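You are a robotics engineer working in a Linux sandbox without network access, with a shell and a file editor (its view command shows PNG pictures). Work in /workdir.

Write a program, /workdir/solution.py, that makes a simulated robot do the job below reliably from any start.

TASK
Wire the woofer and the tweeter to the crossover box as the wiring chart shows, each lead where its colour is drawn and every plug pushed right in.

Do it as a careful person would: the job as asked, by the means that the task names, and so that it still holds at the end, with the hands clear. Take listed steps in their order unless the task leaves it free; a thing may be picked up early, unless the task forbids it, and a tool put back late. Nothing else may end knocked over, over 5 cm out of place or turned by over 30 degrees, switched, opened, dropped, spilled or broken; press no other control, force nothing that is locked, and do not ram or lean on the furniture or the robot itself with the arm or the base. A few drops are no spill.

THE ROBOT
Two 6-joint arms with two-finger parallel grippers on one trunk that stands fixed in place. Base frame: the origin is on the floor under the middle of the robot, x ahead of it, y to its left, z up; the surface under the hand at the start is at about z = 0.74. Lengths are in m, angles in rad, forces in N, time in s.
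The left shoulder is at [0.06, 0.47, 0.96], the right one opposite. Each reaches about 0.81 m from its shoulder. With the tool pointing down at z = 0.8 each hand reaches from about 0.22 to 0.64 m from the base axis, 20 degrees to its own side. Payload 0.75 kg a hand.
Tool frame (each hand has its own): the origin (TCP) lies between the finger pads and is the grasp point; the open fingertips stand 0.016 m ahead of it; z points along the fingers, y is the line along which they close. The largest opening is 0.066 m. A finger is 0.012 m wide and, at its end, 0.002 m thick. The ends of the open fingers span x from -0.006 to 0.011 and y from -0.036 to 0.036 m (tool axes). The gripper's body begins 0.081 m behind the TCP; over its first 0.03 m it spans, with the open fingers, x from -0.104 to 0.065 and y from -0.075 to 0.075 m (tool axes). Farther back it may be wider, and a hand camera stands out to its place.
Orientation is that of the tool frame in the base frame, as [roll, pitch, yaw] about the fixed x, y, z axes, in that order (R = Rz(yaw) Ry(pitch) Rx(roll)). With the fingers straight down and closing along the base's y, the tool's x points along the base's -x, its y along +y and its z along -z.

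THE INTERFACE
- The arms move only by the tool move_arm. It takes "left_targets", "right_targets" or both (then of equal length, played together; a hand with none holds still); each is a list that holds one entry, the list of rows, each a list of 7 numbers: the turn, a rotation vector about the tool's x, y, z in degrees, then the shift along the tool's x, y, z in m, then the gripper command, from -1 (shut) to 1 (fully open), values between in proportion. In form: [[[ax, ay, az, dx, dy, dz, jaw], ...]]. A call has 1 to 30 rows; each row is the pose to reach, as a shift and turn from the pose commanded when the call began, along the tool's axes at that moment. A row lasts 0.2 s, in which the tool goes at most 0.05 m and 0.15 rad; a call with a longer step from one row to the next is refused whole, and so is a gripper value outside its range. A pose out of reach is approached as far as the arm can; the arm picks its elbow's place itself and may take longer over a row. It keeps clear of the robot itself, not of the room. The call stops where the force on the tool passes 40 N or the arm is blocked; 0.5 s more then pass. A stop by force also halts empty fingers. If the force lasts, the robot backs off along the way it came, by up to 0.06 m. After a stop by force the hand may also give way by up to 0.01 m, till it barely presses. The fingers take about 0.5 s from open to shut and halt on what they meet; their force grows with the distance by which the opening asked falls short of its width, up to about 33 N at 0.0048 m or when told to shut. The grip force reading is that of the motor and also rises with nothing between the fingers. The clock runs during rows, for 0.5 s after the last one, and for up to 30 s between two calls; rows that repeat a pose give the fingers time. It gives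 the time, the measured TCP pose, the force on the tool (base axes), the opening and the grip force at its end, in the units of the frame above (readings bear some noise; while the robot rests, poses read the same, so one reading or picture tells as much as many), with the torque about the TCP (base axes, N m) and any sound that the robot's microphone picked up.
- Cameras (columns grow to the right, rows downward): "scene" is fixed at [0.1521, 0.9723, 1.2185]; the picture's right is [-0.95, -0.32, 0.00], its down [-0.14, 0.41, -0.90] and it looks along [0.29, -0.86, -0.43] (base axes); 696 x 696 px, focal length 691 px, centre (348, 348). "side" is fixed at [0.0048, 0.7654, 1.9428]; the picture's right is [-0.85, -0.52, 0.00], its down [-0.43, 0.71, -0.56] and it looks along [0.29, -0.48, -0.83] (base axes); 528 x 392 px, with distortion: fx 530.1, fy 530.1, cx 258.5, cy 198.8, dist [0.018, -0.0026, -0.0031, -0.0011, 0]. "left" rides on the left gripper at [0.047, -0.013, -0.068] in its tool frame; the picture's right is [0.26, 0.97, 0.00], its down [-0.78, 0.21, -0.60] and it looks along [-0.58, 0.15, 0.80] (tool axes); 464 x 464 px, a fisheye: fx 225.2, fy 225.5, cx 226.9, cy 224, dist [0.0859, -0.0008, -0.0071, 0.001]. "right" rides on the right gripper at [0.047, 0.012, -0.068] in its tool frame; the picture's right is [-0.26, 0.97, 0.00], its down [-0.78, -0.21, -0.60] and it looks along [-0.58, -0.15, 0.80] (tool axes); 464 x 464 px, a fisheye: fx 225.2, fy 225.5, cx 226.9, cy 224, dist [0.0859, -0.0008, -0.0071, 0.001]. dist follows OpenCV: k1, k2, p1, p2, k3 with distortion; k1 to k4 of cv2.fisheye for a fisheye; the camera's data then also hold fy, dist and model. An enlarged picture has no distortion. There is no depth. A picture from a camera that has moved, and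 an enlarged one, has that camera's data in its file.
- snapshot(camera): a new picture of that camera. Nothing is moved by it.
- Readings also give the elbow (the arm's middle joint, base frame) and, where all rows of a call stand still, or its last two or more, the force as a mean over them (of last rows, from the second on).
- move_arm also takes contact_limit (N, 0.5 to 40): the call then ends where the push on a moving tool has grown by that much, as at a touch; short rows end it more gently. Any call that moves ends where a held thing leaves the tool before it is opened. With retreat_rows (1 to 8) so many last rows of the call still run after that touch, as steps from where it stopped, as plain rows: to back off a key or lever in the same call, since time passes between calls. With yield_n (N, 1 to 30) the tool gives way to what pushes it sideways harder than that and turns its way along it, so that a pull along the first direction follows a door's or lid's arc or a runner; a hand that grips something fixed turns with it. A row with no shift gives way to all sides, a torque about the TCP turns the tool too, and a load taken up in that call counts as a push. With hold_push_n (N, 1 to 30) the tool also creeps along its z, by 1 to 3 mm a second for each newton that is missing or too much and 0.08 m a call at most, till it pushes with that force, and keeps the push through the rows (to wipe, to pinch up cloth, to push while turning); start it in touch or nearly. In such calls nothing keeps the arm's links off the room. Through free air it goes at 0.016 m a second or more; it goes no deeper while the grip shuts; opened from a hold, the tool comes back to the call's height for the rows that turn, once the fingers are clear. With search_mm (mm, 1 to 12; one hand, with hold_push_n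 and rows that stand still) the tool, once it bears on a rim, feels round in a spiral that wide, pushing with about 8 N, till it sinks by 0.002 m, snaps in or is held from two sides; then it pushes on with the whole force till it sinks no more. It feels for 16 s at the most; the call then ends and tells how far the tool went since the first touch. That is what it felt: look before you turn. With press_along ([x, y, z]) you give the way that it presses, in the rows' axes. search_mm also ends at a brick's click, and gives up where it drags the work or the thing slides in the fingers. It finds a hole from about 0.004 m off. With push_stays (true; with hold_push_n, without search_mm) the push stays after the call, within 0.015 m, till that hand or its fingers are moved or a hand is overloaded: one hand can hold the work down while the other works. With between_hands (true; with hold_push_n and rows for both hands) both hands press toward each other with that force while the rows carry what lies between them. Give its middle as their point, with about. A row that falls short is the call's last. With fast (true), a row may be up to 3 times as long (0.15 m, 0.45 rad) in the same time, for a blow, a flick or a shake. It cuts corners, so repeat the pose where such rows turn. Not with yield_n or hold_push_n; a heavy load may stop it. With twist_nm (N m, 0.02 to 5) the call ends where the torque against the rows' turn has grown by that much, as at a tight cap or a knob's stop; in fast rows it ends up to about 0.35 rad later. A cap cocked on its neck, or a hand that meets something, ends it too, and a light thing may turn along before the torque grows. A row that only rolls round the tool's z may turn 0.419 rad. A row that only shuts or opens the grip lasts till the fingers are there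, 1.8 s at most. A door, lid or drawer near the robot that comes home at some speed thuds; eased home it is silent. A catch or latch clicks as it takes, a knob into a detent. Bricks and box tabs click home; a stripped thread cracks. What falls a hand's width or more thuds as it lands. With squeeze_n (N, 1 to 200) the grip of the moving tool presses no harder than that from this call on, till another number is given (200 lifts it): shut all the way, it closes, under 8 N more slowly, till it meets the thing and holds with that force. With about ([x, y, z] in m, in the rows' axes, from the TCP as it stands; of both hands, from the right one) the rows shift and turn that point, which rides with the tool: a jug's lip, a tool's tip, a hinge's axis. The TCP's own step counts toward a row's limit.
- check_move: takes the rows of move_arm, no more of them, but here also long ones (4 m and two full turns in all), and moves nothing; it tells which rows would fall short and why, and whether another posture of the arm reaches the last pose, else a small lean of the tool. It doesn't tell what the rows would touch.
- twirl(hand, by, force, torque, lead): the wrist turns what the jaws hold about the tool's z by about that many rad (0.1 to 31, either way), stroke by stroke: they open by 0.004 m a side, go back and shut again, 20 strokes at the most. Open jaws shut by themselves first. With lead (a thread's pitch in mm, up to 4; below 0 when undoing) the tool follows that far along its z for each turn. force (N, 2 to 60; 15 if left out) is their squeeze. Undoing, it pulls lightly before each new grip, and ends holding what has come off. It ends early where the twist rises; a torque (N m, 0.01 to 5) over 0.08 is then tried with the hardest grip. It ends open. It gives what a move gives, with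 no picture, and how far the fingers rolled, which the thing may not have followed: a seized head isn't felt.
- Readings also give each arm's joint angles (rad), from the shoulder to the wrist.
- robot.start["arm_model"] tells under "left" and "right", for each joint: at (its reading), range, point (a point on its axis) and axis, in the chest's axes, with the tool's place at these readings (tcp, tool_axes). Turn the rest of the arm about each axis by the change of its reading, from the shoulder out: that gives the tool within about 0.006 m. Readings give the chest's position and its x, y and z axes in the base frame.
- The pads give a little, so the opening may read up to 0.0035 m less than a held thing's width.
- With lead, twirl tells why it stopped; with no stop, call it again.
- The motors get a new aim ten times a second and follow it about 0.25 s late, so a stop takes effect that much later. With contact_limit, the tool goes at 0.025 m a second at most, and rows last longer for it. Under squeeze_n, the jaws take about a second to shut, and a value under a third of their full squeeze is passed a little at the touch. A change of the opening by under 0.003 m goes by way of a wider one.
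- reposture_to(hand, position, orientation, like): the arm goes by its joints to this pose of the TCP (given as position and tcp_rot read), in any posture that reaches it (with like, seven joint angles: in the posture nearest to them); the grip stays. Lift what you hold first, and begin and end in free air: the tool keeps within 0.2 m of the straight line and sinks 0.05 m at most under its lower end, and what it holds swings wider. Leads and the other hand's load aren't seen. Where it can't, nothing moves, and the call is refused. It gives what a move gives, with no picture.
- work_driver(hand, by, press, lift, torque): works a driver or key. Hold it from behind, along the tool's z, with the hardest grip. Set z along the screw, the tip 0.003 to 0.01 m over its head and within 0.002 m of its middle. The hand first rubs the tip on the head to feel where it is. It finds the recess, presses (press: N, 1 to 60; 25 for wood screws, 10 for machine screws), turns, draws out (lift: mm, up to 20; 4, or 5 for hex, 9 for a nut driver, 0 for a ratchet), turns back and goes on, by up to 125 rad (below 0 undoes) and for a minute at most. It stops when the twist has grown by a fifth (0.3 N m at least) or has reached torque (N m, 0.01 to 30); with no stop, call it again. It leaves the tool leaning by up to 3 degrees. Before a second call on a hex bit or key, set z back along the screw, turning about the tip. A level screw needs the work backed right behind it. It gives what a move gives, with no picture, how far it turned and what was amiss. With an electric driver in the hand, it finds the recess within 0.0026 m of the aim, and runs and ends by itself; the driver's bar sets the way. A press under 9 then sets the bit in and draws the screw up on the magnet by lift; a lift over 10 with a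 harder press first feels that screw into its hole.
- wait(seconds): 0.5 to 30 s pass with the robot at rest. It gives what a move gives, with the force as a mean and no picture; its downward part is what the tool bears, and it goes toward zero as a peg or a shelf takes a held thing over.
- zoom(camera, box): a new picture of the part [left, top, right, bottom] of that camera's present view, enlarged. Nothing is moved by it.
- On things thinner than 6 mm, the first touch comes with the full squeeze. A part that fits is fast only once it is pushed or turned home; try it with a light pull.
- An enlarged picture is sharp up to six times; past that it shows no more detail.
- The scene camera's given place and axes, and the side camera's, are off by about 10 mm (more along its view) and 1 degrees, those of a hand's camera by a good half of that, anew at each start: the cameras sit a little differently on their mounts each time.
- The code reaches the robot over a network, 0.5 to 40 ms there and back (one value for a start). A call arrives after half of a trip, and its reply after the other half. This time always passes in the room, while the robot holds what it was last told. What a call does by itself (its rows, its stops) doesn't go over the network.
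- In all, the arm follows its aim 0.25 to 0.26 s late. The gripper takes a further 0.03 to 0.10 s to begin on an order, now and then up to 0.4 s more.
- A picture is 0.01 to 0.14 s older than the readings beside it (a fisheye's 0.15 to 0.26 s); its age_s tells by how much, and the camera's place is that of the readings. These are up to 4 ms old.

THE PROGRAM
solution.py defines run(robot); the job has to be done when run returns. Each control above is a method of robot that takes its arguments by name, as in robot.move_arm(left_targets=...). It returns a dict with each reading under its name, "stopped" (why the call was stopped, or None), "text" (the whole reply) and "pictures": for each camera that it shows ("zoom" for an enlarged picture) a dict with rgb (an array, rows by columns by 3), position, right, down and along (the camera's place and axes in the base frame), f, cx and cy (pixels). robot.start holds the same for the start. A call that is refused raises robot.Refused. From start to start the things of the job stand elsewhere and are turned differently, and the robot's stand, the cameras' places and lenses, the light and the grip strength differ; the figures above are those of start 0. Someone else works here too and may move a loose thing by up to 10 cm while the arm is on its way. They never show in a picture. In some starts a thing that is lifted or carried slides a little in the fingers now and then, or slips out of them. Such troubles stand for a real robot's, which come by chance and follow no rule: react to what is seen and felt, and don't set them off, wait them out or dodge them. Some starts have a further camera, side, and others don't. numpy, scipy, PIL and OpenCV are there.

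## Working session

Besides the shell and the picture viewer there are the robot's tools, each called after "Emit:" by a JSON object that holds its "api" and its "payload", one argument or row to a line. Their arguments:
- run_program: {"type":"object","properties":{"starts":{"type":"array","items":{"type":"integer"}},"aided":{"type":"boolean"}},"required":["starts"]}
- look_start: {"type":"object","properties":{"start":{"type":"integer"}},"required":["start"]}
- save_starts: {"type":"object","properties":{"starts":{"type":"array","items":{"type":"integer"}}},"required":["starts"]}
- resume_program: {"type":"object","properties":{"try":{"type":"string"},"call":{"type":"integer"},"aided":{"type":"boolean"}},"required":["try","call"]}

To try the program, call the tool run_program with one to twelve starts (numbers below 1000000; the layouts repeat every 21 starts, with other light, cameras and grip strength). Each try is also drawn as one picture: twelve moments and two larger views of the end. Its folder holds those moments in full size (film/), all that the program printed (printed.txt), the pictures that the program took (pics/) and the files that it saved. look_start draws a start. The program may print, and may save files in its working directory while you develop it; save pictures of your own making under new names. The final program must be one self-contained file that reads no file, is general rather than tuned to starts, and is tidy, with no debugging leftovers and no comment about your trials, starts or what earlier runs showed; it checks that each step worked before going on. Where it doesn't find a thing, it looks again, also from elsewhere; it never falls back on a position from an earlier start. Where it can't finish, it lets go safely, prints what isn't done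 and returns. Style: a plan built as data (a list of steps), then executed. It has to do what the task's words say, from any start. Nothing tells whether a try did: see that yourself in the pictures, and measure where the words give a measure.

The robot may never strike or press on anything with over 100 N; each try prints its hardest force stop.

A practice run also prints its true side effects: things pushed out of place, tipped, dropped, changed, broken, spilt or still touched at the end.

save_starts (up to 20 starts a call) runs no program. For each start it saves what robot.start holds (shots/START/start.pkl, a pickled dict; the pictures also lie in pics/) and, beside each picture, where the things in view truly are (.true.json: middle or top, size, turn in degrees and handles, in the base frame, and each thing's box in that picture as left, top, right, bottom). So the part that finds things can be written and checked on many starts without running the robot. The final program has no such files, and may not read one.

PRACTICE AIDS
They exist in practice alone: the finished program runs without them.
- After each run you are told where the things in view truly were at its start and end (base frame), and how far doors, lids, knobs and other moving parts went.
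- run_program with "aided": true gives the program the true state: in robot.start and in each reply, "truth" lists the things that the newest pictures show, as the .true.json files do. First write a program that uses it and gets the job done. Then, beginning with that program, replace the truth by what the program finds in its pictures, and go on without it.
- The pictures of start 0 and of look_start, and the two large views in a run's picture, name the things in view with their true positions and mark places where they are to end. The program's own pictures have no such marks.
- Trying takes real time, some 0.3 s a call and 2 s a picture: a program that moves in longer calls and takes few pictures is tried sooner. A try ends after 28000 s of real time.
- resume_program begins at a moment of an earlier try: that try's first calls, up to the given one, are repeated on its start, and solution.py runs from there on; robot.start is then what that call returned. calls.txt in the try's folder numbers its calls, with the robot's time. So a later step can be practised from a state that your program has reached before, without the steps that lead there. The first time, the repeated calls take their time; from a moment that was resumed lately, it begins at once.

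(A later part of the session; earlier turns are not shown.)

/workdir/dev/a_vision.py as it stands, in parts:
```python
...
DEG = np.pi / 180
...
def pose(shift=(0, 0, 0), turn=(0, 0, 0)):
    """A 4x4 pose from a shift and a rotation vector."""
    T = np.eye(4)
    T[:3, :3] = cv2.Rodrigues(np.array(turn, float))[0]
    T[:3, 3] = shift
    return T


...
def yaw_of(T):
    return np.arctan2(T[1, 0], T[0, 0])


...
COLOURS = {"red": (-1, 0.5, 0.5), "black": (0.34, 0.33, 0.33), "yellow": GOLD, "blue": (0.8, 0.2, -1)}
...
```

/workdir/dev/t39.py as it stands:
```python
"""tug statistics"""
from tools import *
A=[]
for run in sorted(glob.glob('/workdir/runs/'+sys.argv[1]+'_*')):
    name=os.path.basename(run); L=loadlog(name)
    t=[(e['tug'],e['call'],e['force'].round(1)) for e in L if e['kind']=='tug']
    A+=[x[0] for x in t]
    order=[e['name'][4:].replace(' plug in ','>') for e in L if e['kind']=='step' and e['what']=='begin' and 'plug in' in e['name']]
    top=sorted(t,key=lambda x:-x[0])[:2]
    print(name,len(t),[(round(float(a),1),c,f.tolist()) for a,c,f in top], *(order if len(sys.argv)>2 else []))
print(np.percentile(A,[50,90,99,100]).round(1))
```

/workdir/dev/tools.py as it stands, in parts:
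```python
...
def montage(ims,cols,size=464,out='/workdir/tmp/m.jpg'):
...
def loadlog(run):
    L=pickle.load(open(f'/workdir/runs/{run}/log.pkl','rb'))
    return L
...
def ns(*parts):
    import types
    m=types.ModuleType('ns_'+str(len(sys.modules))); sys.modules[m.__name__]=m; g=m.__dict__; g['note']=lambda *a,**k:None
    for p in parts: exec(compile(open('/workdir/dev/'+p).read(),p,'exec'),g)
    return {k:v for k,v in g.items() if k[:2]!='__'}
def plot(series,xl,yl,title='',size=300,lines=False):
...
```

Emit:
{"api": "run_program", "payload": {
  "starts": [128,129,130,131,133,134,135,138,140,142,143,146],
  "aided": true
}}

```text
start 128: the program ran to its end; ended at 618 s after 441 calls; force stops 0; side effects: none; picture: runs/026_start128/film.png
truly, at the start (base frame, m): red test lead middle [0.401, 0.451, 0.743]; red plug middle [0.506, 0.498, 0.746], turned -87.0 degrees; red plug middle [0.511, 0.418, 0.746], turned -87.0 degrees; black test lead middle [0.336, 0.23, 0.743]; black plug middle [0.451, 0.234, 0.746], turned -109.0 degrees; black plug middle [0.425, 0.158, 0.746], turned -109.0 degrees; yellow test lead middle [0.355, 0.094, 0.743]; yellow plug middle [0.47, 0.098, 0.746], turned -109.0 degrees; yellow plug middle [0.444, 0.022, 0.746], turned -109.0 degrees; blue test lead middle [0.379, -0.035, 0.743]; blue plug middle [0.49, -0.061, 0.746], turned -124.0 degrees; blue plug middle [0.446, -0.128, 0.746], turned -124.0 degrees; woofer test box middle [0.637, 0.381, 0.784], turned -93.0 degrees; tweeter test box middle [0.644, -0.12, 0.784], turned -94.0 degrees; crossover box middle [0.65, 0.135, 0.782], turned -90.0 degrees
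truly, at the end (base frame, m): red test lead middle [0.46, 0.316, 0.762]; red plug middle [0.553, 0.411, 0.78], turned -93.0 degrees; red plug middle [0.564, 0.224, 0.78], turned -90.0 degrees; black test lead middle [0.459, 0.266, 0.759]; black plug middle [0.549, 0.359, 0.78], turned -93.0 degrees; black plug middle [0.564, 0.172, 0.78], turned -90.0 degrees; yellow test lead middle [0.469, -0.021, 0.763]; yellow plug middle [0.565, 0.096, 0.78], turned -90.0 degrees; yellow plug middle [0.557, -0.141, 0.78], turned -94.0 degrees; blue test lead middle [0.459, -0.018, 0.757]; blue plug middle [0.565, 0.044, 0.78], turned -90.0 degrees; blue plug middle [0.56, -0.089, 0.78], turned -94.0 degrees; thumb nut middle [0.41, -0.435, 0.747], turned -90.0 degrees; thumb nut middle [0.44, -0.51, 0.747], turned -90.0 degrees; grey coil middle [0.49, -0.425, 0.749], turned -65.0 degrees; thumb nut middle [0.51, -0.51, 0.747], turned -90.0 degrees
All eight plugs are right in.

start 129: the program ran to its end; ended at 536 s after 397 calls; force stops 0; side effects: none; picture: runs/026_start129/film.png
truly, at the start (base frame, m): red test lead middle [0.316, 0.106, 0.743]; red plug middle [0.404, 0.18, 0.746], turned -70.0 degrees; red plug middle [0.431, 0.104, 0.746], turned -70.0 degrees; black test lead middle [0.272, -0.022, 0.743]; black plug middle [0.384, -0.002, 0.746], turned -97.0 degrees; black plug middle [0.372, -0.085, 0.747], turned -104.0 degrees; yellow test lead middle [0.32, -0.128, 0.743]; yellow plug middle [0.431, -0.126, 0.746], turned -110.0 degrees; yellow plug middle [0.411, -0.205, 0.746], turned -111.0 degrees; blue test lead middle [0.284, -0.259, 0.743]; blue plug middle [0.398, -0.251, 0.746], turned -106.0 degrees; blue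 plug middle [0.376, -0.328, 0.746], turned -106.0 degrees; crossover box middle [0.588, -0.069, 0.782], turned -89.0 degrees; woofer test box middle [0.6, 0.185, 0.784], turned -90.0 degrees
truly, at the end (base frame, m): red test lead middle [0.41, 0.118, 0.759]; red plug middle [0.514, 0.211, 0.78], turned -90.0 degrees; red plug middle [0.501, 0.02, 0.78], turned -89.0 degrees; black test lead middle [0.41, 0.067, 0.76]; black plug middle [0.514, 0.159, 0.78], turned -90.0 degrees; black plug middle [0.502, -0.032, 0.78], turned -89.0 degrees; yellow test lead middle [0.416, -0.227, 0.758]; yellow plug middle [0.503, -0.108, 0.78], turned -89.0 degrees; yellow plug middle [0.508, -0.347, 0.78], turned -93.0 degrees; blue test lead middle [0.403, -0.227, 0.759]; blue plug middle [0.504, -0.16, 0.78], turned -89.0 degrees; blue plug middle [0.51, -0.295, 0.78], turned -93.0 degrees; new diaphragm middle [0.385, 0.555, 0.748], turned -98.0 degrees; thumb nut middle [0.36, -0.635, 0.747], turned -90.0 degrees; grey coil middle [0.44, -0.625, 0.749], turned -65.0 degrees; reject tray middle [0.525, 0.535, 0.752], turned -90.0 degrees
All eight plugs are right in.

start 130: the program ran to its end; ended at 574 s after 430 calls; force stops 0; side effects: none; picture: runs/026_start130/film.png
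truly, at the start (base frame, m): red test lead middle [0.316, 0.208, 0.743]; red plug middle [0.402, 0.284, 0.746], turned -69.0 degrees; red plug middle [0.431, 0.209, 0.746], turned -69.0 degrees; black test lead middle [0.29, 0.049, 0.743]; black plug middle [0.391, 0.104, 0.746], turned -82.0 degrees; black plug middle [0.403, 0.025, 0.746], turned -82.0 degrees; yellow test lead middle [0.329, -0.106, 0.743]; yellow plug middle [0.408, -0.023, 0.746], turned -64.0 degrees; yellow plug middle [0.443, -0.095, 0.746], turned -64.0 degrees; blue test lead middle [0.294, -0.243, 0.743]; blue plug middle [0.401, -0.204, 0.746], turned -90.0 degrees; blue plug middle [0.401, -0.284, 0.746], turned -90.0 degrees; tweeter test box middle [0.585, -0.221, 0.784], turned -84.0 degrees; crossover box middle [0.583, 0.024, 0.782], turned -88.0 degrees
truly, at the end (base frame, m): red test lead middle [0.394, 0.202, 0.758]; red plug middle [0.49, 0.297, 0.78], turned -89.0 degrees; red plug middle [0.494, 0.111, 0.78], turned -88.0 degrees; black test lead middle [0.395, 0.15, 0.76]; black plug middle [0.491, 0.245, 0.78], turned -89.0 degrees; black plug middle [0.496, 0.059, 0.78], turned -88.0 degrees; yellow test lead middle [0.413, -0.139, 0.758]; yellow plug middle [0.499, -0.018, 0.78], turned -88.0 degrees; yellow plug middle [0.502, -0.256, 0.78], turned -84.0 degrees; blue test lead middle [0.396, -0.139, 0.758]; blue plug middle [0.5, -0.069, 0.78], turned -88.0 degrees; blue plug middle [0.497, -0.204, 0.78], turned -84.0 degrees; thumb nut middle [0.36, -0.535, 0.747], turned -90.0 degrees; grey coil middle [0.44, -0.525, 0.749], turned -65.0 degrees; thumb nut middle [0.39, -0.61, 0.747], turned -90.0 degrees; thumb nut middle [0.46, -0.61, 0.747], turned -90.0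 degrees
All eight plugs are right in.

start 131: the program ran to its end; ended at 577 s after 437 calls; force stops 0; side effects: none; picture: runs/026_start131/film.png
truly, at the start (base frame, m): red test lead middle [0.257, 0.287, 0.743]; red plug middle [0.372, 0.287, 0.746], turned -111.0 degrees; red plug middle [0.344, 0.212, 0.746], turned -111.0 degrees; black test lead middle [0.244, 0.102, 0.743]; black plug middle [0.357, 0.125, 0.746], turned -99.0 degrees; black plug middle [0.344, 0.046, 0.746], turned -99.0 degrees; yellow test lead middle [0.273, -0.093, 0.743]; yellow plug middle [0.376, -0.043, 0.746], turned -85.0 degrees; yellow plug middle [0.384, -0.122, 0.746], turned -85.0 degrees; blue test lead middle [0.316, -0.339, 0.743]; blue plug middle [0.384, -0.247, 0.746], turned -57.0 degrees; blue plug middle [0.428, -0.314, 0.746], turned -57.0 degrees; woofer test box middle [0.537, 0.224, 0.784], turned -96.0 degrees; crossover box middle [0.534, -0.026, 0.782], turned -97.0 degrees; tweeter test box middle [0.55, -0.265, 0.784], turned -90.0 degrees
truly, at the end (base frame, m): red test lead middle [0.359, 0.174, 0.759]; red plug middle [0.455, 0.259, 0.78], turned -96.0 degrees; red plug middle [0.459, 0.074, 0.78], turned -97.0 degrees; black test lead middle [0.351, 0.118, 0.764]; black plug middle [0.448, 0.207, 0.78], turned -96.0 degrees; black plug middle [0.453, 0.023, 0.78], turned -97.0 degrees; yellow test lead middle [0.365, -0.172, 0.763]; yellow plug middle [0.444, -0.053, 0.78], turned -97.0 degrees; yellow plug middle [0.464, -0.291, 0.78], turned -90.0 degrees; blue test lead middle [0.348, -0.171, 0.76]; blue plug middle [0.437, -0.104, 0.78], turned -97.0 degrees; blue plug middle [0.464, -0.239, 0.78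], turned -90.0 degrees; thumb nut middle [0.31, -0.585, 0.747], turned -90.0 degrees; grey coil middle [0.39, -0.575, 0.749], turned -65.0 degrees; new diaphragm middle [0.335, 0.605, 0.748], turned -98.0 degrees; cream coil middle [0.485, -0.555, 0.753], turned -105.0 degrees
the red plug in woofer +: a lead pulls at the red plug
All eight plugs are right in.

start 133: the program ran to its end; ended at 549 s after 405 calls; force stops 0; side effects: none; picture: runs/026_start133/film.png
truly, at the start (base frame, m): red test lead middle [0.333, 0.431, 0.743]; red plug middle [0.448, 0.436, 0.746], turned -108.0 degrees; red plug middle [0.424, 0.36, 0.746], turned -108.0 degrees; black test lead middle [0.308, 0.213, 0.743]; black plug middle [0.423, 0.218, 0.746], turned -108.0 degrees; black plug middle [0.398, 0.142, 0.746], turned -108.0 degrees; yellow test lead middle [0.295, 0.07, 0.743]; yellow plug middle [0.409, 0.082, 0.746], turned -105.0 degrees; yellow plug middle [0.389, 0.005, 0.746], turned -104.0 degrees; blue test lead middle [0.295, -0.148, 0.743]; blue plug middle [0.41, -0.139, 0.746], turned -106.0 degrees; blue plug middle [0.388, -0.216, 0.746], turned -106.0 degrees; tweeter test box middle [0.587, -0.155, 0.784], turned -99.0 degrees; crossover box middle [0.6, 0.085, 0.782], turned -90.0 degrees; woofer test box middle [0.588, 0.325, 0.784], turned -98.0 degrees
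truly, at the end (base frame, m): red test lead middle [0.412, 0.269, 0.761]; red plug middle [0.506, 0.362, 0.78], turned -98.0 degrees; red plug middle [0.514, 0.175, 0.78], turned -90.0 degrees; black test lead middle [0.41, 0.219, 0.758]; black plug middle [0.499, 0.31, 0.78], turned -97.0 degrees; black plug middle [0.514, 0.123, 0.78], turned -90.0 degrees; yellow test lead middle [0.411, -0.053, 0.758]; yellow plug middle [0.514, 0.047, 0.78], turned -90.0 degrees; yellow plug middle [0.498, -0.167, 0.78], turned -99.0 degrees; blue test lead middle [0.477, -0.078, 0.779]; blue plug middle [0.514, -0.005, 0.78], turned -90.0 degrees; blue plug middle [0.506, -0.116, 0.78], turned 82.0 degrees; thumb nut middle [0.36, -0.485, 0.747], turned -90.0 degrees; grey coil middle [0.44, -0.475, 0.749], turned -65.0 degrees; thumb nut middle [0.39, -0.56, 0.747], turned -90.0 degrees; thumb nut middle [0.46, -0.56, 0.747], turned -90.0 degrees
All eight plugs are right in.

start 134: the program ran to its end; ended at 556 s after 418 calls; force stops 0; side effects: none; picture: runs/026_start134/film.png
truly, at the start (base frame, m): red test lead middle [0.257, 0.428, 0.742]; red plug middle [0.37, 0.407, 0.746], turned -121.0 degrees; red plug middle [0.328, 0.338, 0.746], turned -121.0 degrees; black test lead middle [0.279, 0.213, 0.743]; black plug middle [0.393, 0.232, 0.746], turned -101.0 degrees; black plug middle [0.378, 0.153, 0.746], turned -101.0 degrees; yellow test lead middle [0.315, 0.014, 0.743]; yellow plug middle [0.42, 0.06, 0.746], turned -87.0 degrees; yellow plug middle [0.425, -0.02, 0.746], turned -87.0 degrees; blue test lead middle [0.254, -0.055, 0.743]; blue plug middle [0.367, -0.081, 0.746], turned -121.0 degrees; blue plug middle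 [0.322, -0.147, 0.746], turned -125.0 degrees; woofer test box middle [0.575, 0.39, 0.784], turned -89.0 degrees; crossover box middle [0.582, 0.134, 0.782], turned -94.0 degrees; tweeter test box middle [0.585, -0.105, 0.784], turned -88.0 degrees
truly, at the end (base frame, m): red test lead middle [0.397, 0.323, 0.759]; red plug middle [0.489, 0.415, 0.78], turned -89.0 degrees; red plug middle [0.503, 0.23, 0.78], turned -94.0 degrees; black test lead middle [0.394, 0.271, 0.765]; black plug middle [0.489, 0.363, 0.78], turned -89.0 degrees; black plug middle [0.499, 0.178, 0.78], turned -94.0 degrees; yellow test lead middle [0.409, -0.016, 0.758]; yellow plug middle [0.493, 0.102, 0.78], turned -94.0 degrees; yellow plug middle [0.501, -0.134, 0.78], turned -88.0 degrees; blue test lead middle [0.391, -0.016, 0.759]; blue plug middle [0.489, 0.05, 0.78], turned -94.0 degrees; blue plug middle [0.498, -0.083, 0.78], turned -88.0 degrees; thumb nut middle [0.36, -0.435, 0.747], turned -90.0 degrees; thumb nut middle [0.39, -0.51, 0.747], turned -90.0 degrees; grey coil middle [0.44, -0.425, 0.749], turned -65.0 degrees; thumb nut middle [0.46, -0.51, 0.747], turned -90.0 degrees
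All eight plugs are right in.

start 135: the program ran to its end; ended at 641 s after 446 calls; force stops 0; side effects: none; picture: runs/026_start135/film.png
truly, at the start (base frame, m): red test lead middle [0.342, 0.136, 0.743]; red plug middle [0.445, 0.187, 0.746], turned -84.0 degrees; red plug middle [0.453, 0.107, 0.746], turned -84.0 degrees; black test lead middle [0.357, -0.044, 0.743]; black plug middle [0.446, 0.028, 0.746], turned -71.0 degrees; black plug middle [0.472, -0.048, 0.746], turned -71.0 degrees; yellow test lead middle [0.347, -0.166, 0.743]; yellow plug middle [0.439, -0.097, 0.746], turned -73.0 degrees; yellow plug middle [0.462, -0.173, 0.746], turned -73.0 degrees; blue test lead middle [0.406, -0.317, 0.743]; blue plug middle [0.518, -0.342, 0.746], turned -123.0 degrees; blue plug middle [0.475, -0.409, 0.746], turned -123.0 degrees; tweeter test box middle [0.649, -0.296, 0.784], turned -90.0 degrees; crossover box middle [0.65, -0.065, 0.782], turned -90.0 degrees
truly, at the end (base frame, m): red test lead middle [0.464, 0.122, 0.76]; red plug middle [0.557, 0.221, 0.78], turned -91.0 degrees; red plug middle [0.564, 0.025, 0.78], turned -90.0 degrees; black test lead middle [0.463, 0.073, 0.759]; black plug middle [0.556, 0.169, 0.78], turned -91.0 degrees; black plug middle [0.564, -0.027, 0.78], turned -90.0 degrees; yellow test lead middle [0.471, -0.212, 0.759]; yellow plug middle [0.564, -0.103, 0.78], turned -90.0 degrees; yellow plug middle [0.563, -0.322, 0.78], turned -90.0 degrees; blue test lead middle [0.459, -0.212, 0.759]; blue plug middle [0.564, -0.155, 0.78], turned -90.0 degrees; blue plug middle [0.563, -0.271, 0.78], turned -90.0 degrees; new diaphragm middle [0.435, 0.555, 0.748], turned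 -98.0 degrees; thumb nut middle [0.41, -0.635, 0.747], turned -90.0 degrees; grey coil middle [0.49, -0.625, 0.749], turned -65.0 degrees; reject tray middle [0.575, 0.535, 0.752], turned -90.0 degrees
All eight plugs are right in.

start 138: the program ran to its end; ended at 613 s after 458 calls; force stops 0; side effects: none; picture: runs/026_start138/film.png
truly, at the start (base frame, m): red test lead middle [0.257, 0.286, 0.743]; red plug middle [0.371, 0.278, 0.746], turned -114.0 degrees; red plug middle [0.338, 0.205, 0.746], turned -114.0 degrees; black test lead middle [0.246, 0.054, 0.744]; black plug middle [0.343, 0.114, 0.746], turned -78.0 degrees; black plug middle [0.359, 0.037, 0.746], turned -79.0 degrees; yellow test lead middle [0.256, -0.032, 0.744]; yellow plug middle [0.367, -0.051, 0.746], turned -117.0 degrees; yellow plug middle [0.332, -0.12, 0.746], turned -121.0 degrees; blue test lead middle [0.287, -0.18, 0.743]; blue plug middle [0.401, -0.194, 0.746], turned -117.0 degrees; blue plug middle [0.364, -0.265, 0.746], turned -117.0 degrees; tweeter test box middle [0.547, -0.264, 0.784], turned -90.0 degrees; crossover box middle [0.534, -0.027, 0.782], turned -93.0 degrees; woofer test box middle [0.523, 0.225, 0.784], turned -93.0 degrees
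truly, at the end (base frame, m): red test lead middle [0.347, 0.161, 0.76]; red plug middle [0.438, 0.255, 0.78], turned -92.0 degrees; red plug middle [0.453, 0.067, 0.78], turned -93.0 degrees; black test lead middle [0.379, 0.065, 0.773]; black plug middle [0.436, 0.203, 0.78], turned -91.0 degrees; black plug middle [0.45, 0.015, 0.78], turned -93.0 degrees; yellow test lead middle [0.376, -0.147, 0.781]; yellow plug middle [0.446, -0.06, 0.78], turned -94.0 degrees; yellow plug middle [0.461, -0.29, 0.78], turned -91.0 degrees; blue test lead middle [0.351, -0.182, 0.757]; blue plug middle [0.443, -0.112, 0.78], turned -93.0 degrees; blue plug middle [0.461, -0.238, 0.78], turned -90.0 degrees; thumb nut middle [0.31, -0.585, 0.747], turned -90.0 degrees; grey coil middle [0.39, -0.575, 0.749], turned -65.0 degrees; new diaphragm middle [0.335, 0.605, 0.748], turned -98.0 degrees; cream coil middle [0.485, -0.555, 0.753], turned -105.0 degrees
the blue plug in HIGH -: the fingers do not get round the blue plug
All eight plugs are right in.

start 140: the program ran to its end; ended at 566 s after 403 calls; force stops 0; side effects: none; picture: runs/026_start140/film.png
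truly, at the start (base frame, m): red test lead middle [0.32, 0.371, 0.743]; red plug middle [0.435, 0.377, 0.746], turned -107.0 degrees; red plug middle [0.411, 0.301, 0.746], turned -107.0 degrees; black test lead middle [0.361, 0.194, 0.743]; black plug middle [0.468, 0.236, 0.746], turned -89.0 degrees; black plug middle [0.469, 0.156, 0.746], turned -89.0 degrees; yellow test lead middle [0.333, -0.011, 0.743]; yellow plug middle [0.428, 0.056, 0.746], turned -75.0 degrees; yellow plug middle [0.447, -0.024, 0.746], turned -75.0 degrees; blue test lead middle [0.339, -0.076, 0.744]; blue plug middle [0.454, -0.087, 0.746], turned -115.0 degrees; blue plug middle [0.419, -0.159, 0.746], turned -116.0 degrees; tweeter test box middle [0.636, -0.172, 0.784], turned -97.0 degrees; crossover box middle [0.65, 0.091, 0.782], turned -90.0 degrees
truly, at the end (base frame, m): red test lead middle [0.464, 0.272, 0.76]; red plug middle [0.564, 0.361, 0.78], turned -90.0 degrees; red plug middle [0.564, 0.181, 0.78], turned -90.0 degrees; black test lead middle [0.465, 0.219, 0.759]; black plug middle [0.564, 0.309, 0.78], turned -90.0 degrees; black plug middle [0.564, 0.129, 0.78], turned -90.0 degrees; yellow test lead middle [0.466, -0.065, 0.76]; yellow plug middle [0.564, 0.053, 0.78], turned -90.0 degrees; yellow plug middle [0.548, -0.188, 0.78], turned -97.0 degrees; blue test lead middle [0.455, -0.061, 0.761]; blue plug middle [0.564, 0.001, 0.78], turned -90.0 degrees; blue plug middle [0.554, -0.137, 0.78], turned -97.0 degrees; thumb nut middle [0.41, -0.485, 0.747], turned -90.0 degrees; thumb nut middle [0.44, -0.56, 0.747], turned -90.0 degrees; grey coil middle [0.49, -0.475, 0.749], turned -65.0 degrees; thumb nut middle [0.51, -0.56, 0.747], turned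 -90.0 degrees
All eight plugs are right in.

start 142: the program ran to its end; ended at 555 s after 415 calls; force stops 0; side effects: none; picture: runs/026_start142/film.png
truly, at the start (base frame, m): red test lead middle [0.309, 0.138, 0.743]; red plug middle [0.391, 0.218, 0.746], turned -66.0 degrees; red plug middle [0.423, 0.145, 0.746], turned -66.0 degrees; black test lead middle [0.314, -0.042, 0.743]; black plug middle [0.381, 0.051, 0.746], turned -56.0 degrees; black plug middle [0.426, -0.015, 0.746], turned -56.0 degrees; yellow test lead middle [0.349, -0.207, 0.743]; yellow plug middle [0.452, -0.155, 0.746], turned -83.0 degrees; yellow plug middle [0.461, -0.234, 0.746], turned -83.0 degrees; blue test lead middle [0.324, -0.404, 0.743]; blue plug middle [0.418, -0.338, 0.746], turned -75.0 degrees; blue plug middle [0.439, -0.415, 0.746], turned -75.0 degrees; woofer test box middle [0.576, 0.177, 0.784], turned -92.0 degrees; tweeter test box middle [0.584, -0.314, 0.784], turned -89.0 degrees; crossover box middle [0.585, -0.069, 0.782], turned -94.0 degrees
truly, at the end (base frame, m): red test lead middle [0.401, 0.11, 0.762]; red plug middle [0.49, 0.205, 0.78], turned -91.0 degrees; red plug middle [0.51, 0.019, 0.78], turned -91.0 degrees; black test lead middle [0.401, 0.059, 0.758]; black plug middle [0.489, 0.153, 0.78], turned -91.0 degrees; black plug middle [0.509, -0.033, 0.78], turned -91.0 degrees; yellow test lead middle [0.414, -0.223, 0.758]; yellow plug middle [0.508, -0.109, 0.78], turned -91.0 degrees; yellow plug middle [0.499, -0.343, 0.78], turned -89.0 degrees; blue test lead middle [0.399, -0.224, 0.759]; blue plug middle [0.507, -0.161, 0.78], turned -91.0 degrees; blue plug middle [0.497, -0.291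, 0.78], turned -89.0 degrees; new diaphragm middle [0.385, 0.555, 0.748], turned -98.0 degrees; thumb nut middle [0.36, -0.635, 0.747], turned -90.0 degrees; grey coil middle [0.44, -0.625, 0.749], turned -65.0 degrees; reject tray middle [0.525, 0.535, 0.752], turned -90.0 degrees
All eight plugs are right in.

start 143: the program ran to its end; ended at 530 s after 397 calls; force stops 0; side effects: none; picture: runs/026_start143/film.png
truly, at the start (base frame, m): red test lead middle [0.293, 0.222, 0.743]; red plug middle [0.373, 0.304, 0.746], turned -65.0 degrees; red plug middle [0.407, 0.232, 0.746], turned -65.0 degrees; black test lead middle [0.358, 0.101, 0.743]; black plug middle [0.452, 0.166, 0.746], turned -76.0 degrees; black plug middle [0.472, 0.089, 0.746], turned -76.0 degrees; yellow test lead middle [0.317, -0.056, 0.743]; yellow plug middle [0.423, -0.011, 0.746], turned -87.0 degrees; yellow plug middle [0.427, -0.09, 0.746], turned -87.0 degrees; blue test lead middle [0.308, -0.203, 0.743]; blue plug middle [0.422, -0.212, 0.746], turned -115.0 degrees; blue plug middle [0.389, -0.285, 0.746], turned -115.0 degrees; tweeter test box middle [0.584, -0.221, 0.784], turned -90.0 degrees; crossover box middle [0.6, 0.035, 0.782], turned -90.0 degrees
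truly, at the end (base frame, m): red test lead middle [0.41, 0.21, 0.76]; red plug middle [0.507, 0.3, 0.78], turned -89.0 degrees; red plug middle [0.514, 0.125, 0.78], turned -90.0 degrees; black test lead middle [0.411, 0.158, 0.759]; black plug middle [0.508, 0.248, 0.78], turned -88.0 degrees; black plug middle [0.514, 0.073, 0.78], turned -90.0 degrees; yellow test lead middle [0.419, -0.123, 0.758]; yellow plug middle [0.514, -0.003, 0.78], turned -90.0 degrees; yellow plug middle [0.498, -0.247, 0.78], turned -90.0 degrees; blue test lead middle [0.403, -0.121, 0.76]; blue plug middle [0.514, -0.055, 0.78], turned -90.0 degrees; blue plug middle [0.498, -0.195, 0.78], turned -90.0 degrees; thumb nut middle [0.36, -0.535, 0.747], turned -90.0 degrees; grey coil middle [0.44, -0.525, 0.749], turned -65.0 degrees; thumb nut middle [0.39, -0.61, 0.747], turned -90.0 degrees; thumb nut middle [0.46, -0.61, 0.747], turned -90.0 degrees
All eight plugs are right in.

start 146: the program ran to its end; ended at 546 s after 402 calls; force stops 0; side effects: none; picture: runs/026_start146/film.png
truly, at the start (base frame, m): red test lead middle [0.282, 0.198, 0.743]; red plug middle [0.37, 0.272, 0.746], turned -70.0 degrees; red plug middle [0.397, 0.197, 0.746], turned -70.0 degrees; black test lead middle [0.255, 0.024, 0.744]; black plug middle [0.355, 0.081, 0.746], turned -77.0 degrees; black plug middle [0.368, 0.004, 0.746], turned -84.0 degrees; yellow test lead middle [0.251, -0.078, 0.743]; yellow plug middle [0.364, -0.074, 0.746], turned -111.0 degrees; yellow plug middle [0.34, -0.154, 0.746], turned -110.0 degrees; blue test lead middle [0.28, -0.221, 0.743]; blue plug middle [0.392, -0.195, 0.746], turned -97.0 degrees; blue plug middle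 [0.381, -0.275, 0.746], turned -97.0 degrees; woofer test box middle [0.541, 0.237, 0.784], turned -88.0 degrees; crossover box middle [0.537, -0.022, 0.782], turned -88.0 degrees; tweeter test box middle [0.528, -0.282, 0.784], turned -94.0 degrees
truly, at the end (base frame, m): red test lead middle [0.355, 0.164, 0.758]; red plug middle [0.455, 0.26, 0.78], turned -88.0 degrees; red plug middle [0.448, 0.065, 0.78], turned -88.0 degrees; black test lead middle [0.357, 0.113, 0.759]; black plug middle [0.456, 0.208, 0.78], turned -88.0 degrees; black plug middle [0.45, 0.013, 0.78], turned -88.0 degrees; yellow test lead middle [0.352, -0.178, 0.769]; yellow plug middle [0.453, -0.063, 0.78], turned -87.0 degrees; yellow plug middle [0.44, -0.301, 0.78], turned -94.0 degrees; blue test lead middle [0.347, -0.178, 0.761]; blue plug middle [0.455, -0.115, 0.78], turned -88.0 degrees; blue plug middle [0.444, -0.25, 0.78], turned -94.0 degrees; thumb nut middle [0.31, -0.585, 0.747], turned -90.0 degrees; grey coil middle [0.39, -0.575, 0.749], turned -65.0 degrees; new diaphragm middle [0.335, 0.605, 0.748], turned -98.0 degrees; cream coil middle [0.485, -0.555, 0.753], turned -105.0 degrees
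All eight plugs are right in.
```

```bash
cd /workdir/dev; python3 t39.py 026 | cut -c1-120; python3 tl.py 026_start133 230 420 | grep -v "run->"; python3 show.py 026_start133 -16: 4 330
```

```text
026_start128 51 [(1.2, 359, [5.2, 7.2, -0.7]), (1.2, 360, [4.5, 6.8, -1.3])]
026_start129 47 [(1.6, 189, [5.5, 7.7, -0.5]), (0.7, 188, [4.6, 7.4, -1.3])]
026_start130 49 [(1.4, 99, [2.6, -6.0, -1.7]), (0.5, 232, [-0.5, 0.6, -4.2])]
026_start131 61 [(10.7, 196, [8.3, 1.8, -14.6]), (2.9, 195, [4.3, 1.8, -5.5])]
026_start133 51 [(4.1, 279, [5.9, 8.8, -2.0]), (1.9, 274, [3.7, 8.7, -1.0])]
026_start134 51 [(1.1, 337, [5.4, 7.5, -1.3]), (0.5, 293, [2.4, -6.9, -1.2])]
026_start135 59 [(3.6, 237, [4.1, 10.0, -0.9]), (1.4, 192, [-4.0, 7.4, 0.3])]
026_start138 50 [(2.8, 421, [2.9, -0.3, -6.9]), (2.3, 422, [-1.0, -5.6, -2.8])]
026_start140 52 [(1.4, 365, [6.1, -7.3, -1.0]), (0.6, 322, [-6.1, -4.9, -0.8])]
026_start142 51 [(1.4, 151, [3.3, -7.4, -0.5]), (1.0, 242, [-3.0, -5.8, 0.8])]
026_start143 44 [(1.3, 228, [4.2, -8.4, -0.6]), (1.0, 101, [-2.1, 0.6, -4.1])]
026_start146 44 [(0.7, 149, [-3.1, 6.0, -0.9]), (0.6, 363, [2.4, -0.3, -5.5])]
[ 0.   0.4  1.9 10.7]
    259 gap 5  0.98 [ 0.   0.4  0.   6.5  0.2 -0.6]
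259 t=352 the yellow plug in tweeter -
    261 hold right cost 0.11 lean 0 pitch 16 skew 0 op 25 at [387.   3.] -14
    279 tug 4.1 [ 5.9  8.8 -2. ]
    305 gap 7  0.93 [-0.2  0.2 -0.   0.4 -0.1 -0.6]
305 t=409 the yellow plug in HIGH +
    308 hold left cost 0.37 lean -10 pitch 21 skew -12 op 25 at [413.  61.] 62
    349 gap 4  1.00 [ 0.1  0.   0.   5.   0.  -0. ]
349 t=466 the blue plug in tweeter +
    354 hold right cost 0.17 lean 0 pitch 16 skew 12 op 25 at [ 409. -246.] -127
    394 gap 6  1.00 [ 0.1 -0.2  0.   1.9  0.2 -0. ]
394 t=528 a look at tweeter
    396 gap 6  0.89 [-0.  -0.1  0.  -0.3 -0.   0.5]
    396 gap 7  0.97 [ 0.   0.2 -0.   5.4 -0.1 -0.6]
396 t=530 a look at HIGH
    399 gap 4  0.97 [ -0.1  -0.1   0.  -14.7   0.1   0.1]
    399 gap 5  0.90 [ 0.1 -0.   0.2 25.2  0.2 -0.2]
399 t=539 a look at LOW
    401 gap 2  0.98 [ 0.1  0.2  0.1 -2.4  0.1 -0.1]
    401 gap 3  0.87 [ 0.3  0.  -0.  12.6 -0.1 -0.2]
401 t=542 a look at woofer
    403 gap 0  0.97 [ 0.1  0.1  0.  -3.7  0.1 -0. ]
    403 gap 1  0.88 [  0.3  -0.1   0.  -15.4   0.   -0.1]
403 t=545 the hands clear
t 549.1
16 pictures
```

View /workdir/tmp/m.jpg

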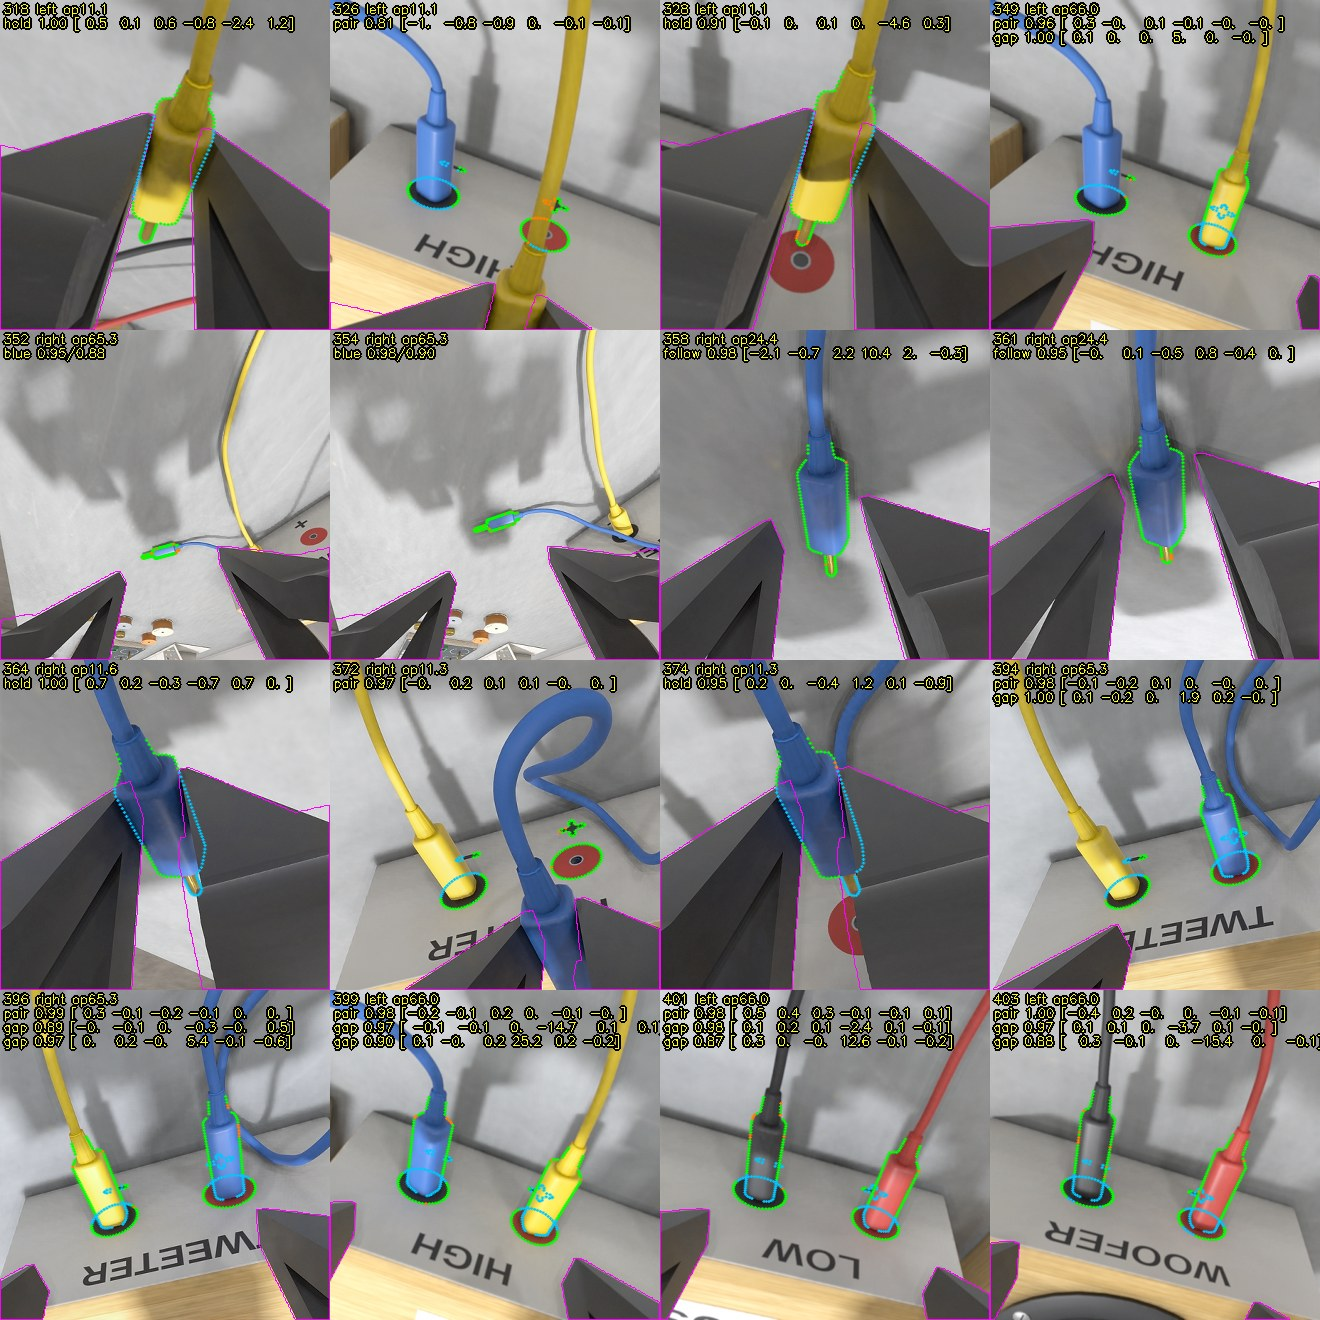

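```bash
cd /workdir/dev; cat > t43.py <<'E'
"""how far the twin is dragged"""
from tools import *
g=ns('a_vision.py'); globals().update(g)
rows=[]
for run in sorted(sum((glob.glob('/workdir/runs/'+p+'_*') for p in sys.argv[1:]),[])):
    name=os.path.basename(run); L=loadlog(name)
    loose=[e for e in L if e['kind']=='loose'][0]['loose']; pairs=[e for e in L if e['kind']=='pairs'][0]['pairs']
    chart=('red','black','red','black','yellow','blue','blue','yellow')
    first={}
    for e in L:
        if e['kind']=='hold' and e['index'] not in first: first[e['index']]=e['at']
    order=list(first)
    for c in COLOURS:
        ends=[i for i in range(8) if chart[i]==c]
        if len(loose[c])!=2 or not all(i in first for i in ends): continue
        lies=dict(zip(ends,sorted((T for _,T in loose[c]),key=lambda T:-T[1,3])))
        a,b=sorted(ends,key=order.index)
        goal=pairs[a//2]@pose((-0.015,0.026*(1-2*(a%2)),0))
        d=first[b][:2,3]-lies[b][:2,3]
        rows.append((np.linalg.norm(goal[:2,3]-lies[b][:2,3]),np.linalg.norm(goal[:2,3]-first[b][:2,3]),abs(goal[1,3]-lies[b][1,3]),d[0],d[1]*np.sign(goal[1,3]-lies[b][1,3]),(yaw_of(first[b])-yaw_of(lies[b]))/DEG*np.sign(goal[1,3]-lies[b][1,3]),np.linalg.norm(first[a][:2,3]-lies[a][:2,3]),name,c,a))
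A=np.array([r[:7] for r in rows]); print(len(A))
montage([plot([(A[:,0],A[:,1])],(0,0.3),(0,0.3),'dist after vs before'),plot([(A[:,0],A[:,3])],(0,0.3),(-0.12,0.12),'dx'),plot([(A[:,0],A[:,4])],(0,0.3),(-0.12,0.12),'dy toward'),plot([(A[:,2],A[:,4])],(0,0.3),(-0.12,0.12),'dy toward vs dy'),plot([(A[:,2],A[:,5])],(0,0.3),(-120,120),'yaw vs dy'),plot([(A[:,0],A[:,6])],(0,0.3),(0,0.12),'first moved')],3,400)
for r in sorted(rows,key=lambda r:-r[0])[:25]: print(r[7:],np.round(r[:7],3))
E
python3 t43.py 017 018 020 021 026
```

```text
216
('017_start53', 'red', 2) [  0.29   0.22   0.29  -0.03   0.07 -73.28   0.  ]
('018_start45', 'black', 1) [  0.28   0.26   0.24   0.01   0.02 -60.96   0.  ]
('018_start57', 'blue', 5) [  0.28   0.24   0.28  -0.01   0.04 -70.98   0.  ]
('020_start108', 'black', 1) [  0.28   0.26   0.24   0.01   0.02 -59.48   0.  ]
('026_start129', 'black', 1) [  0.28   0.26   0.24   0.01   0.02 -59.05   0.  ]
('018_start44', 'red', 2) [  0.28   0.24   0.28  -0.01   0.04 -51.65   0.  ]
('020_start107', 'red', 2) [  0.28   0.24   0.27  -0.01   0.04 -52.32   0.  ]
('026_start128', 'red', 2) [  0.28   0.24   0.27  -0.01   0.04 -51.37   0.  ]
('018_start60', 'blue', 5) [  0.28   0.24   0.27  -0.     0.04 -50.42   0.  ]
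('021_start102', 'blue', 5) [  0.28   0.23   0.27  -0.01   0.05 -49.17   0.  ]
('020_start102', 'blue', 5) [  0.28   0.24   0.27  -0.     0.04 -50.65   0.  ]
('021_start123', 'blue', 5) [  0.28   0.23   0.27  -0.01   0.05 -50.62   0.  ]
('017_start58', 'blue', 5) [  0.28   0.23   0.27  -0.     0.05 -71.89   0.  ]
('026_start142', 'blue', 5) [  0.27   0.2    0.27  -0.02   0.08 -67.86   0.  ]
('026_start133', 'red', 2) [  0.27   0.21   0.26  -0.01   0.07 -86.6    0.01]
('026_start140', 'yellow', 7) [  0.27   0.27   0.24   0.05  -0.02 -58.73   0.  ]
('018_start56', 'yellow', 7) [  0.27   0.26   0.24   0.01   0.01 -54.27   0.  ]
('020_start100', 'blue', 5) [  0.27   0.22   0.27  -0.01   0.05 -73.63   0.  ]
('020_start49', 'red', 2) [  0.27   0.23   0.26  -0.01   0.04 -74.81   0.  ]
('018_start49', 'red', 2) [  0.27   0.23   0.26  -0.     0.04 -73.45   0.  ]
('026_start133', 'yellow', 7) [  0.27   0.24   0.25   0.01   0.02 -76.01   0.  ]
('020_start105', 'red', 2) [  0.27   0.25   0.26   0.01   0.02 -27.71   0.  ]
('020_start49', 'yellow', 7) [  0.27   0.25   0.25   0.01   0.02 -74.01   0.  ]
('017_start51', 'blue', 5) [  0.27   0.24   0.25   0.01   0.02 -31.8    0.  ]
('026_start135', 'blue', 5) [  0.27   0.17   0.25  -0.04   0.13 -18.37   0.  ]
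```

View /workdir/tmp/m.jpg

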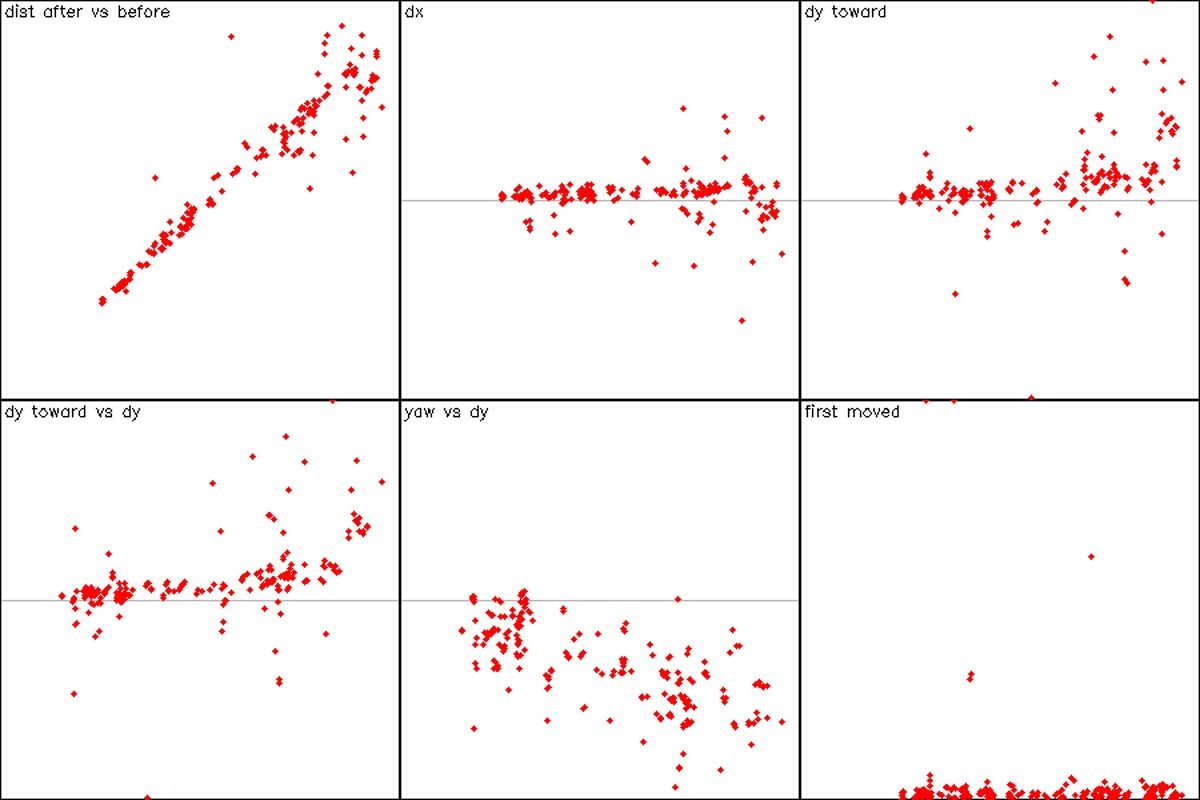

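```bash
cd /workdir/dev; python3 tl.py 026_start131 40 240 | grep -v "run->\|gap"; python3 show.py 026_start131 95,97,100,135,137,184,186,188,190,192,194,203,205,207,209,211 4 330; python3 tl.py 026_start138 40 460 | grep -v "run->\|gap"
```

```text
45 t=94 the black plug in woofer -
    48 hold left cost 0.09 lean -0 pitch 16 skew 0 op 25 at [356. 125.] -11
87 t=151 the red plug in LOW +
    89 hold left cost 0.15 lean -0 pitch 16 skew 0 op 25 at [345. 212.] -21
131 t=204 the black plug in LOW -
    135 hold left cost 0.17 lean -10 pitch 16 skew 0 op 25 at [307. 116.] -54
180 t=266 the red plug in woofer +
    184 hold left cost 0.09 lean -0 pitch 16 skew 0 op 25 at [354. 188.] 44
    194 hold  red 0.62 [-0.2 -0.  -0.3  0.4 -0.8  0.3]
    196 tug 10.7 [  8.3   1.8 -14.6]
    201 TROUBLE the red plug in woofer +: a lead pulls at the red plug
203 t=299 the red plug in woofer +
    205 hold left cost 0.09 lean -0 pitch 16 skew 0 op 25 at [326. 157.] 51
t 577.4
6 pictures
46 t=91 the black plug in woofer -
    49 hold left cost 0.09 lean -0 pitch 16 skew 0 op 25 at [335. 112.] 12
90 t=152 the red plug in LOW +
    92 hold left cost 0.22 lean -0 pitch 16 skew 12 op 25 at [331. 207.] -24
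143 t=214 the black plug in LOW -
    147 hold left cost 0.15 lean -10 pitch 16 skew 0 op 25 at [376.  16.] -32
184 t=272 the red plug in woofer +
    186 hold left cost 0.09 lean -0 pitch 16 skew 0 op 25 at [367. 253.] 68
226 t=324 the yellow plug in HIGH +
    231 hold right cost 0.22 lean 0 pitch 16 skew 12 op 25 at [364. -14.] -54
278 t=387 the blue plug in tweeter +
    280 hold right cost 0.09 lean 0 pitch 16 skew 0 op 25 at [ 354. -264.] -27
319 t=434 the yellow plug in tweeter -
    321 hold right cost 0.09 lean 0 pitch 16 skew 0 op 25 at [303. -75.] -58
366 t=488 the blue plug in HIGH -
    368 hold right cost 0.09 lean 0 pitch 16 skew 0 op 25 at [ 392. -195.] -9
    382 follow  blue 0.68 [ 5.7  5.1 -0.4  0.2  2.4  5.1]
    385 TROUBLE the blue plug in HIGH -: the fingers do not get round the blue plug
387 t=517 the blue plug in HIGH -
    391 hold right cost 0.08 lean 0 pitch 16 skew 0 op 25 at [ 421. -181.] 1
    400 lay [ 372. -182.  788.] -> [ 382. -122.]
    409 hold right cost 0.09 lean 0 pitch 16 skew 0 op 25 at [ 391. -119.] 23
447 t=591 a look at tweeter
449 t=594 a look at HIGH
451 t=597 a look at LOW
454 t=606 a look at woofer
456 t=610 the hands clear
t 613.3
```

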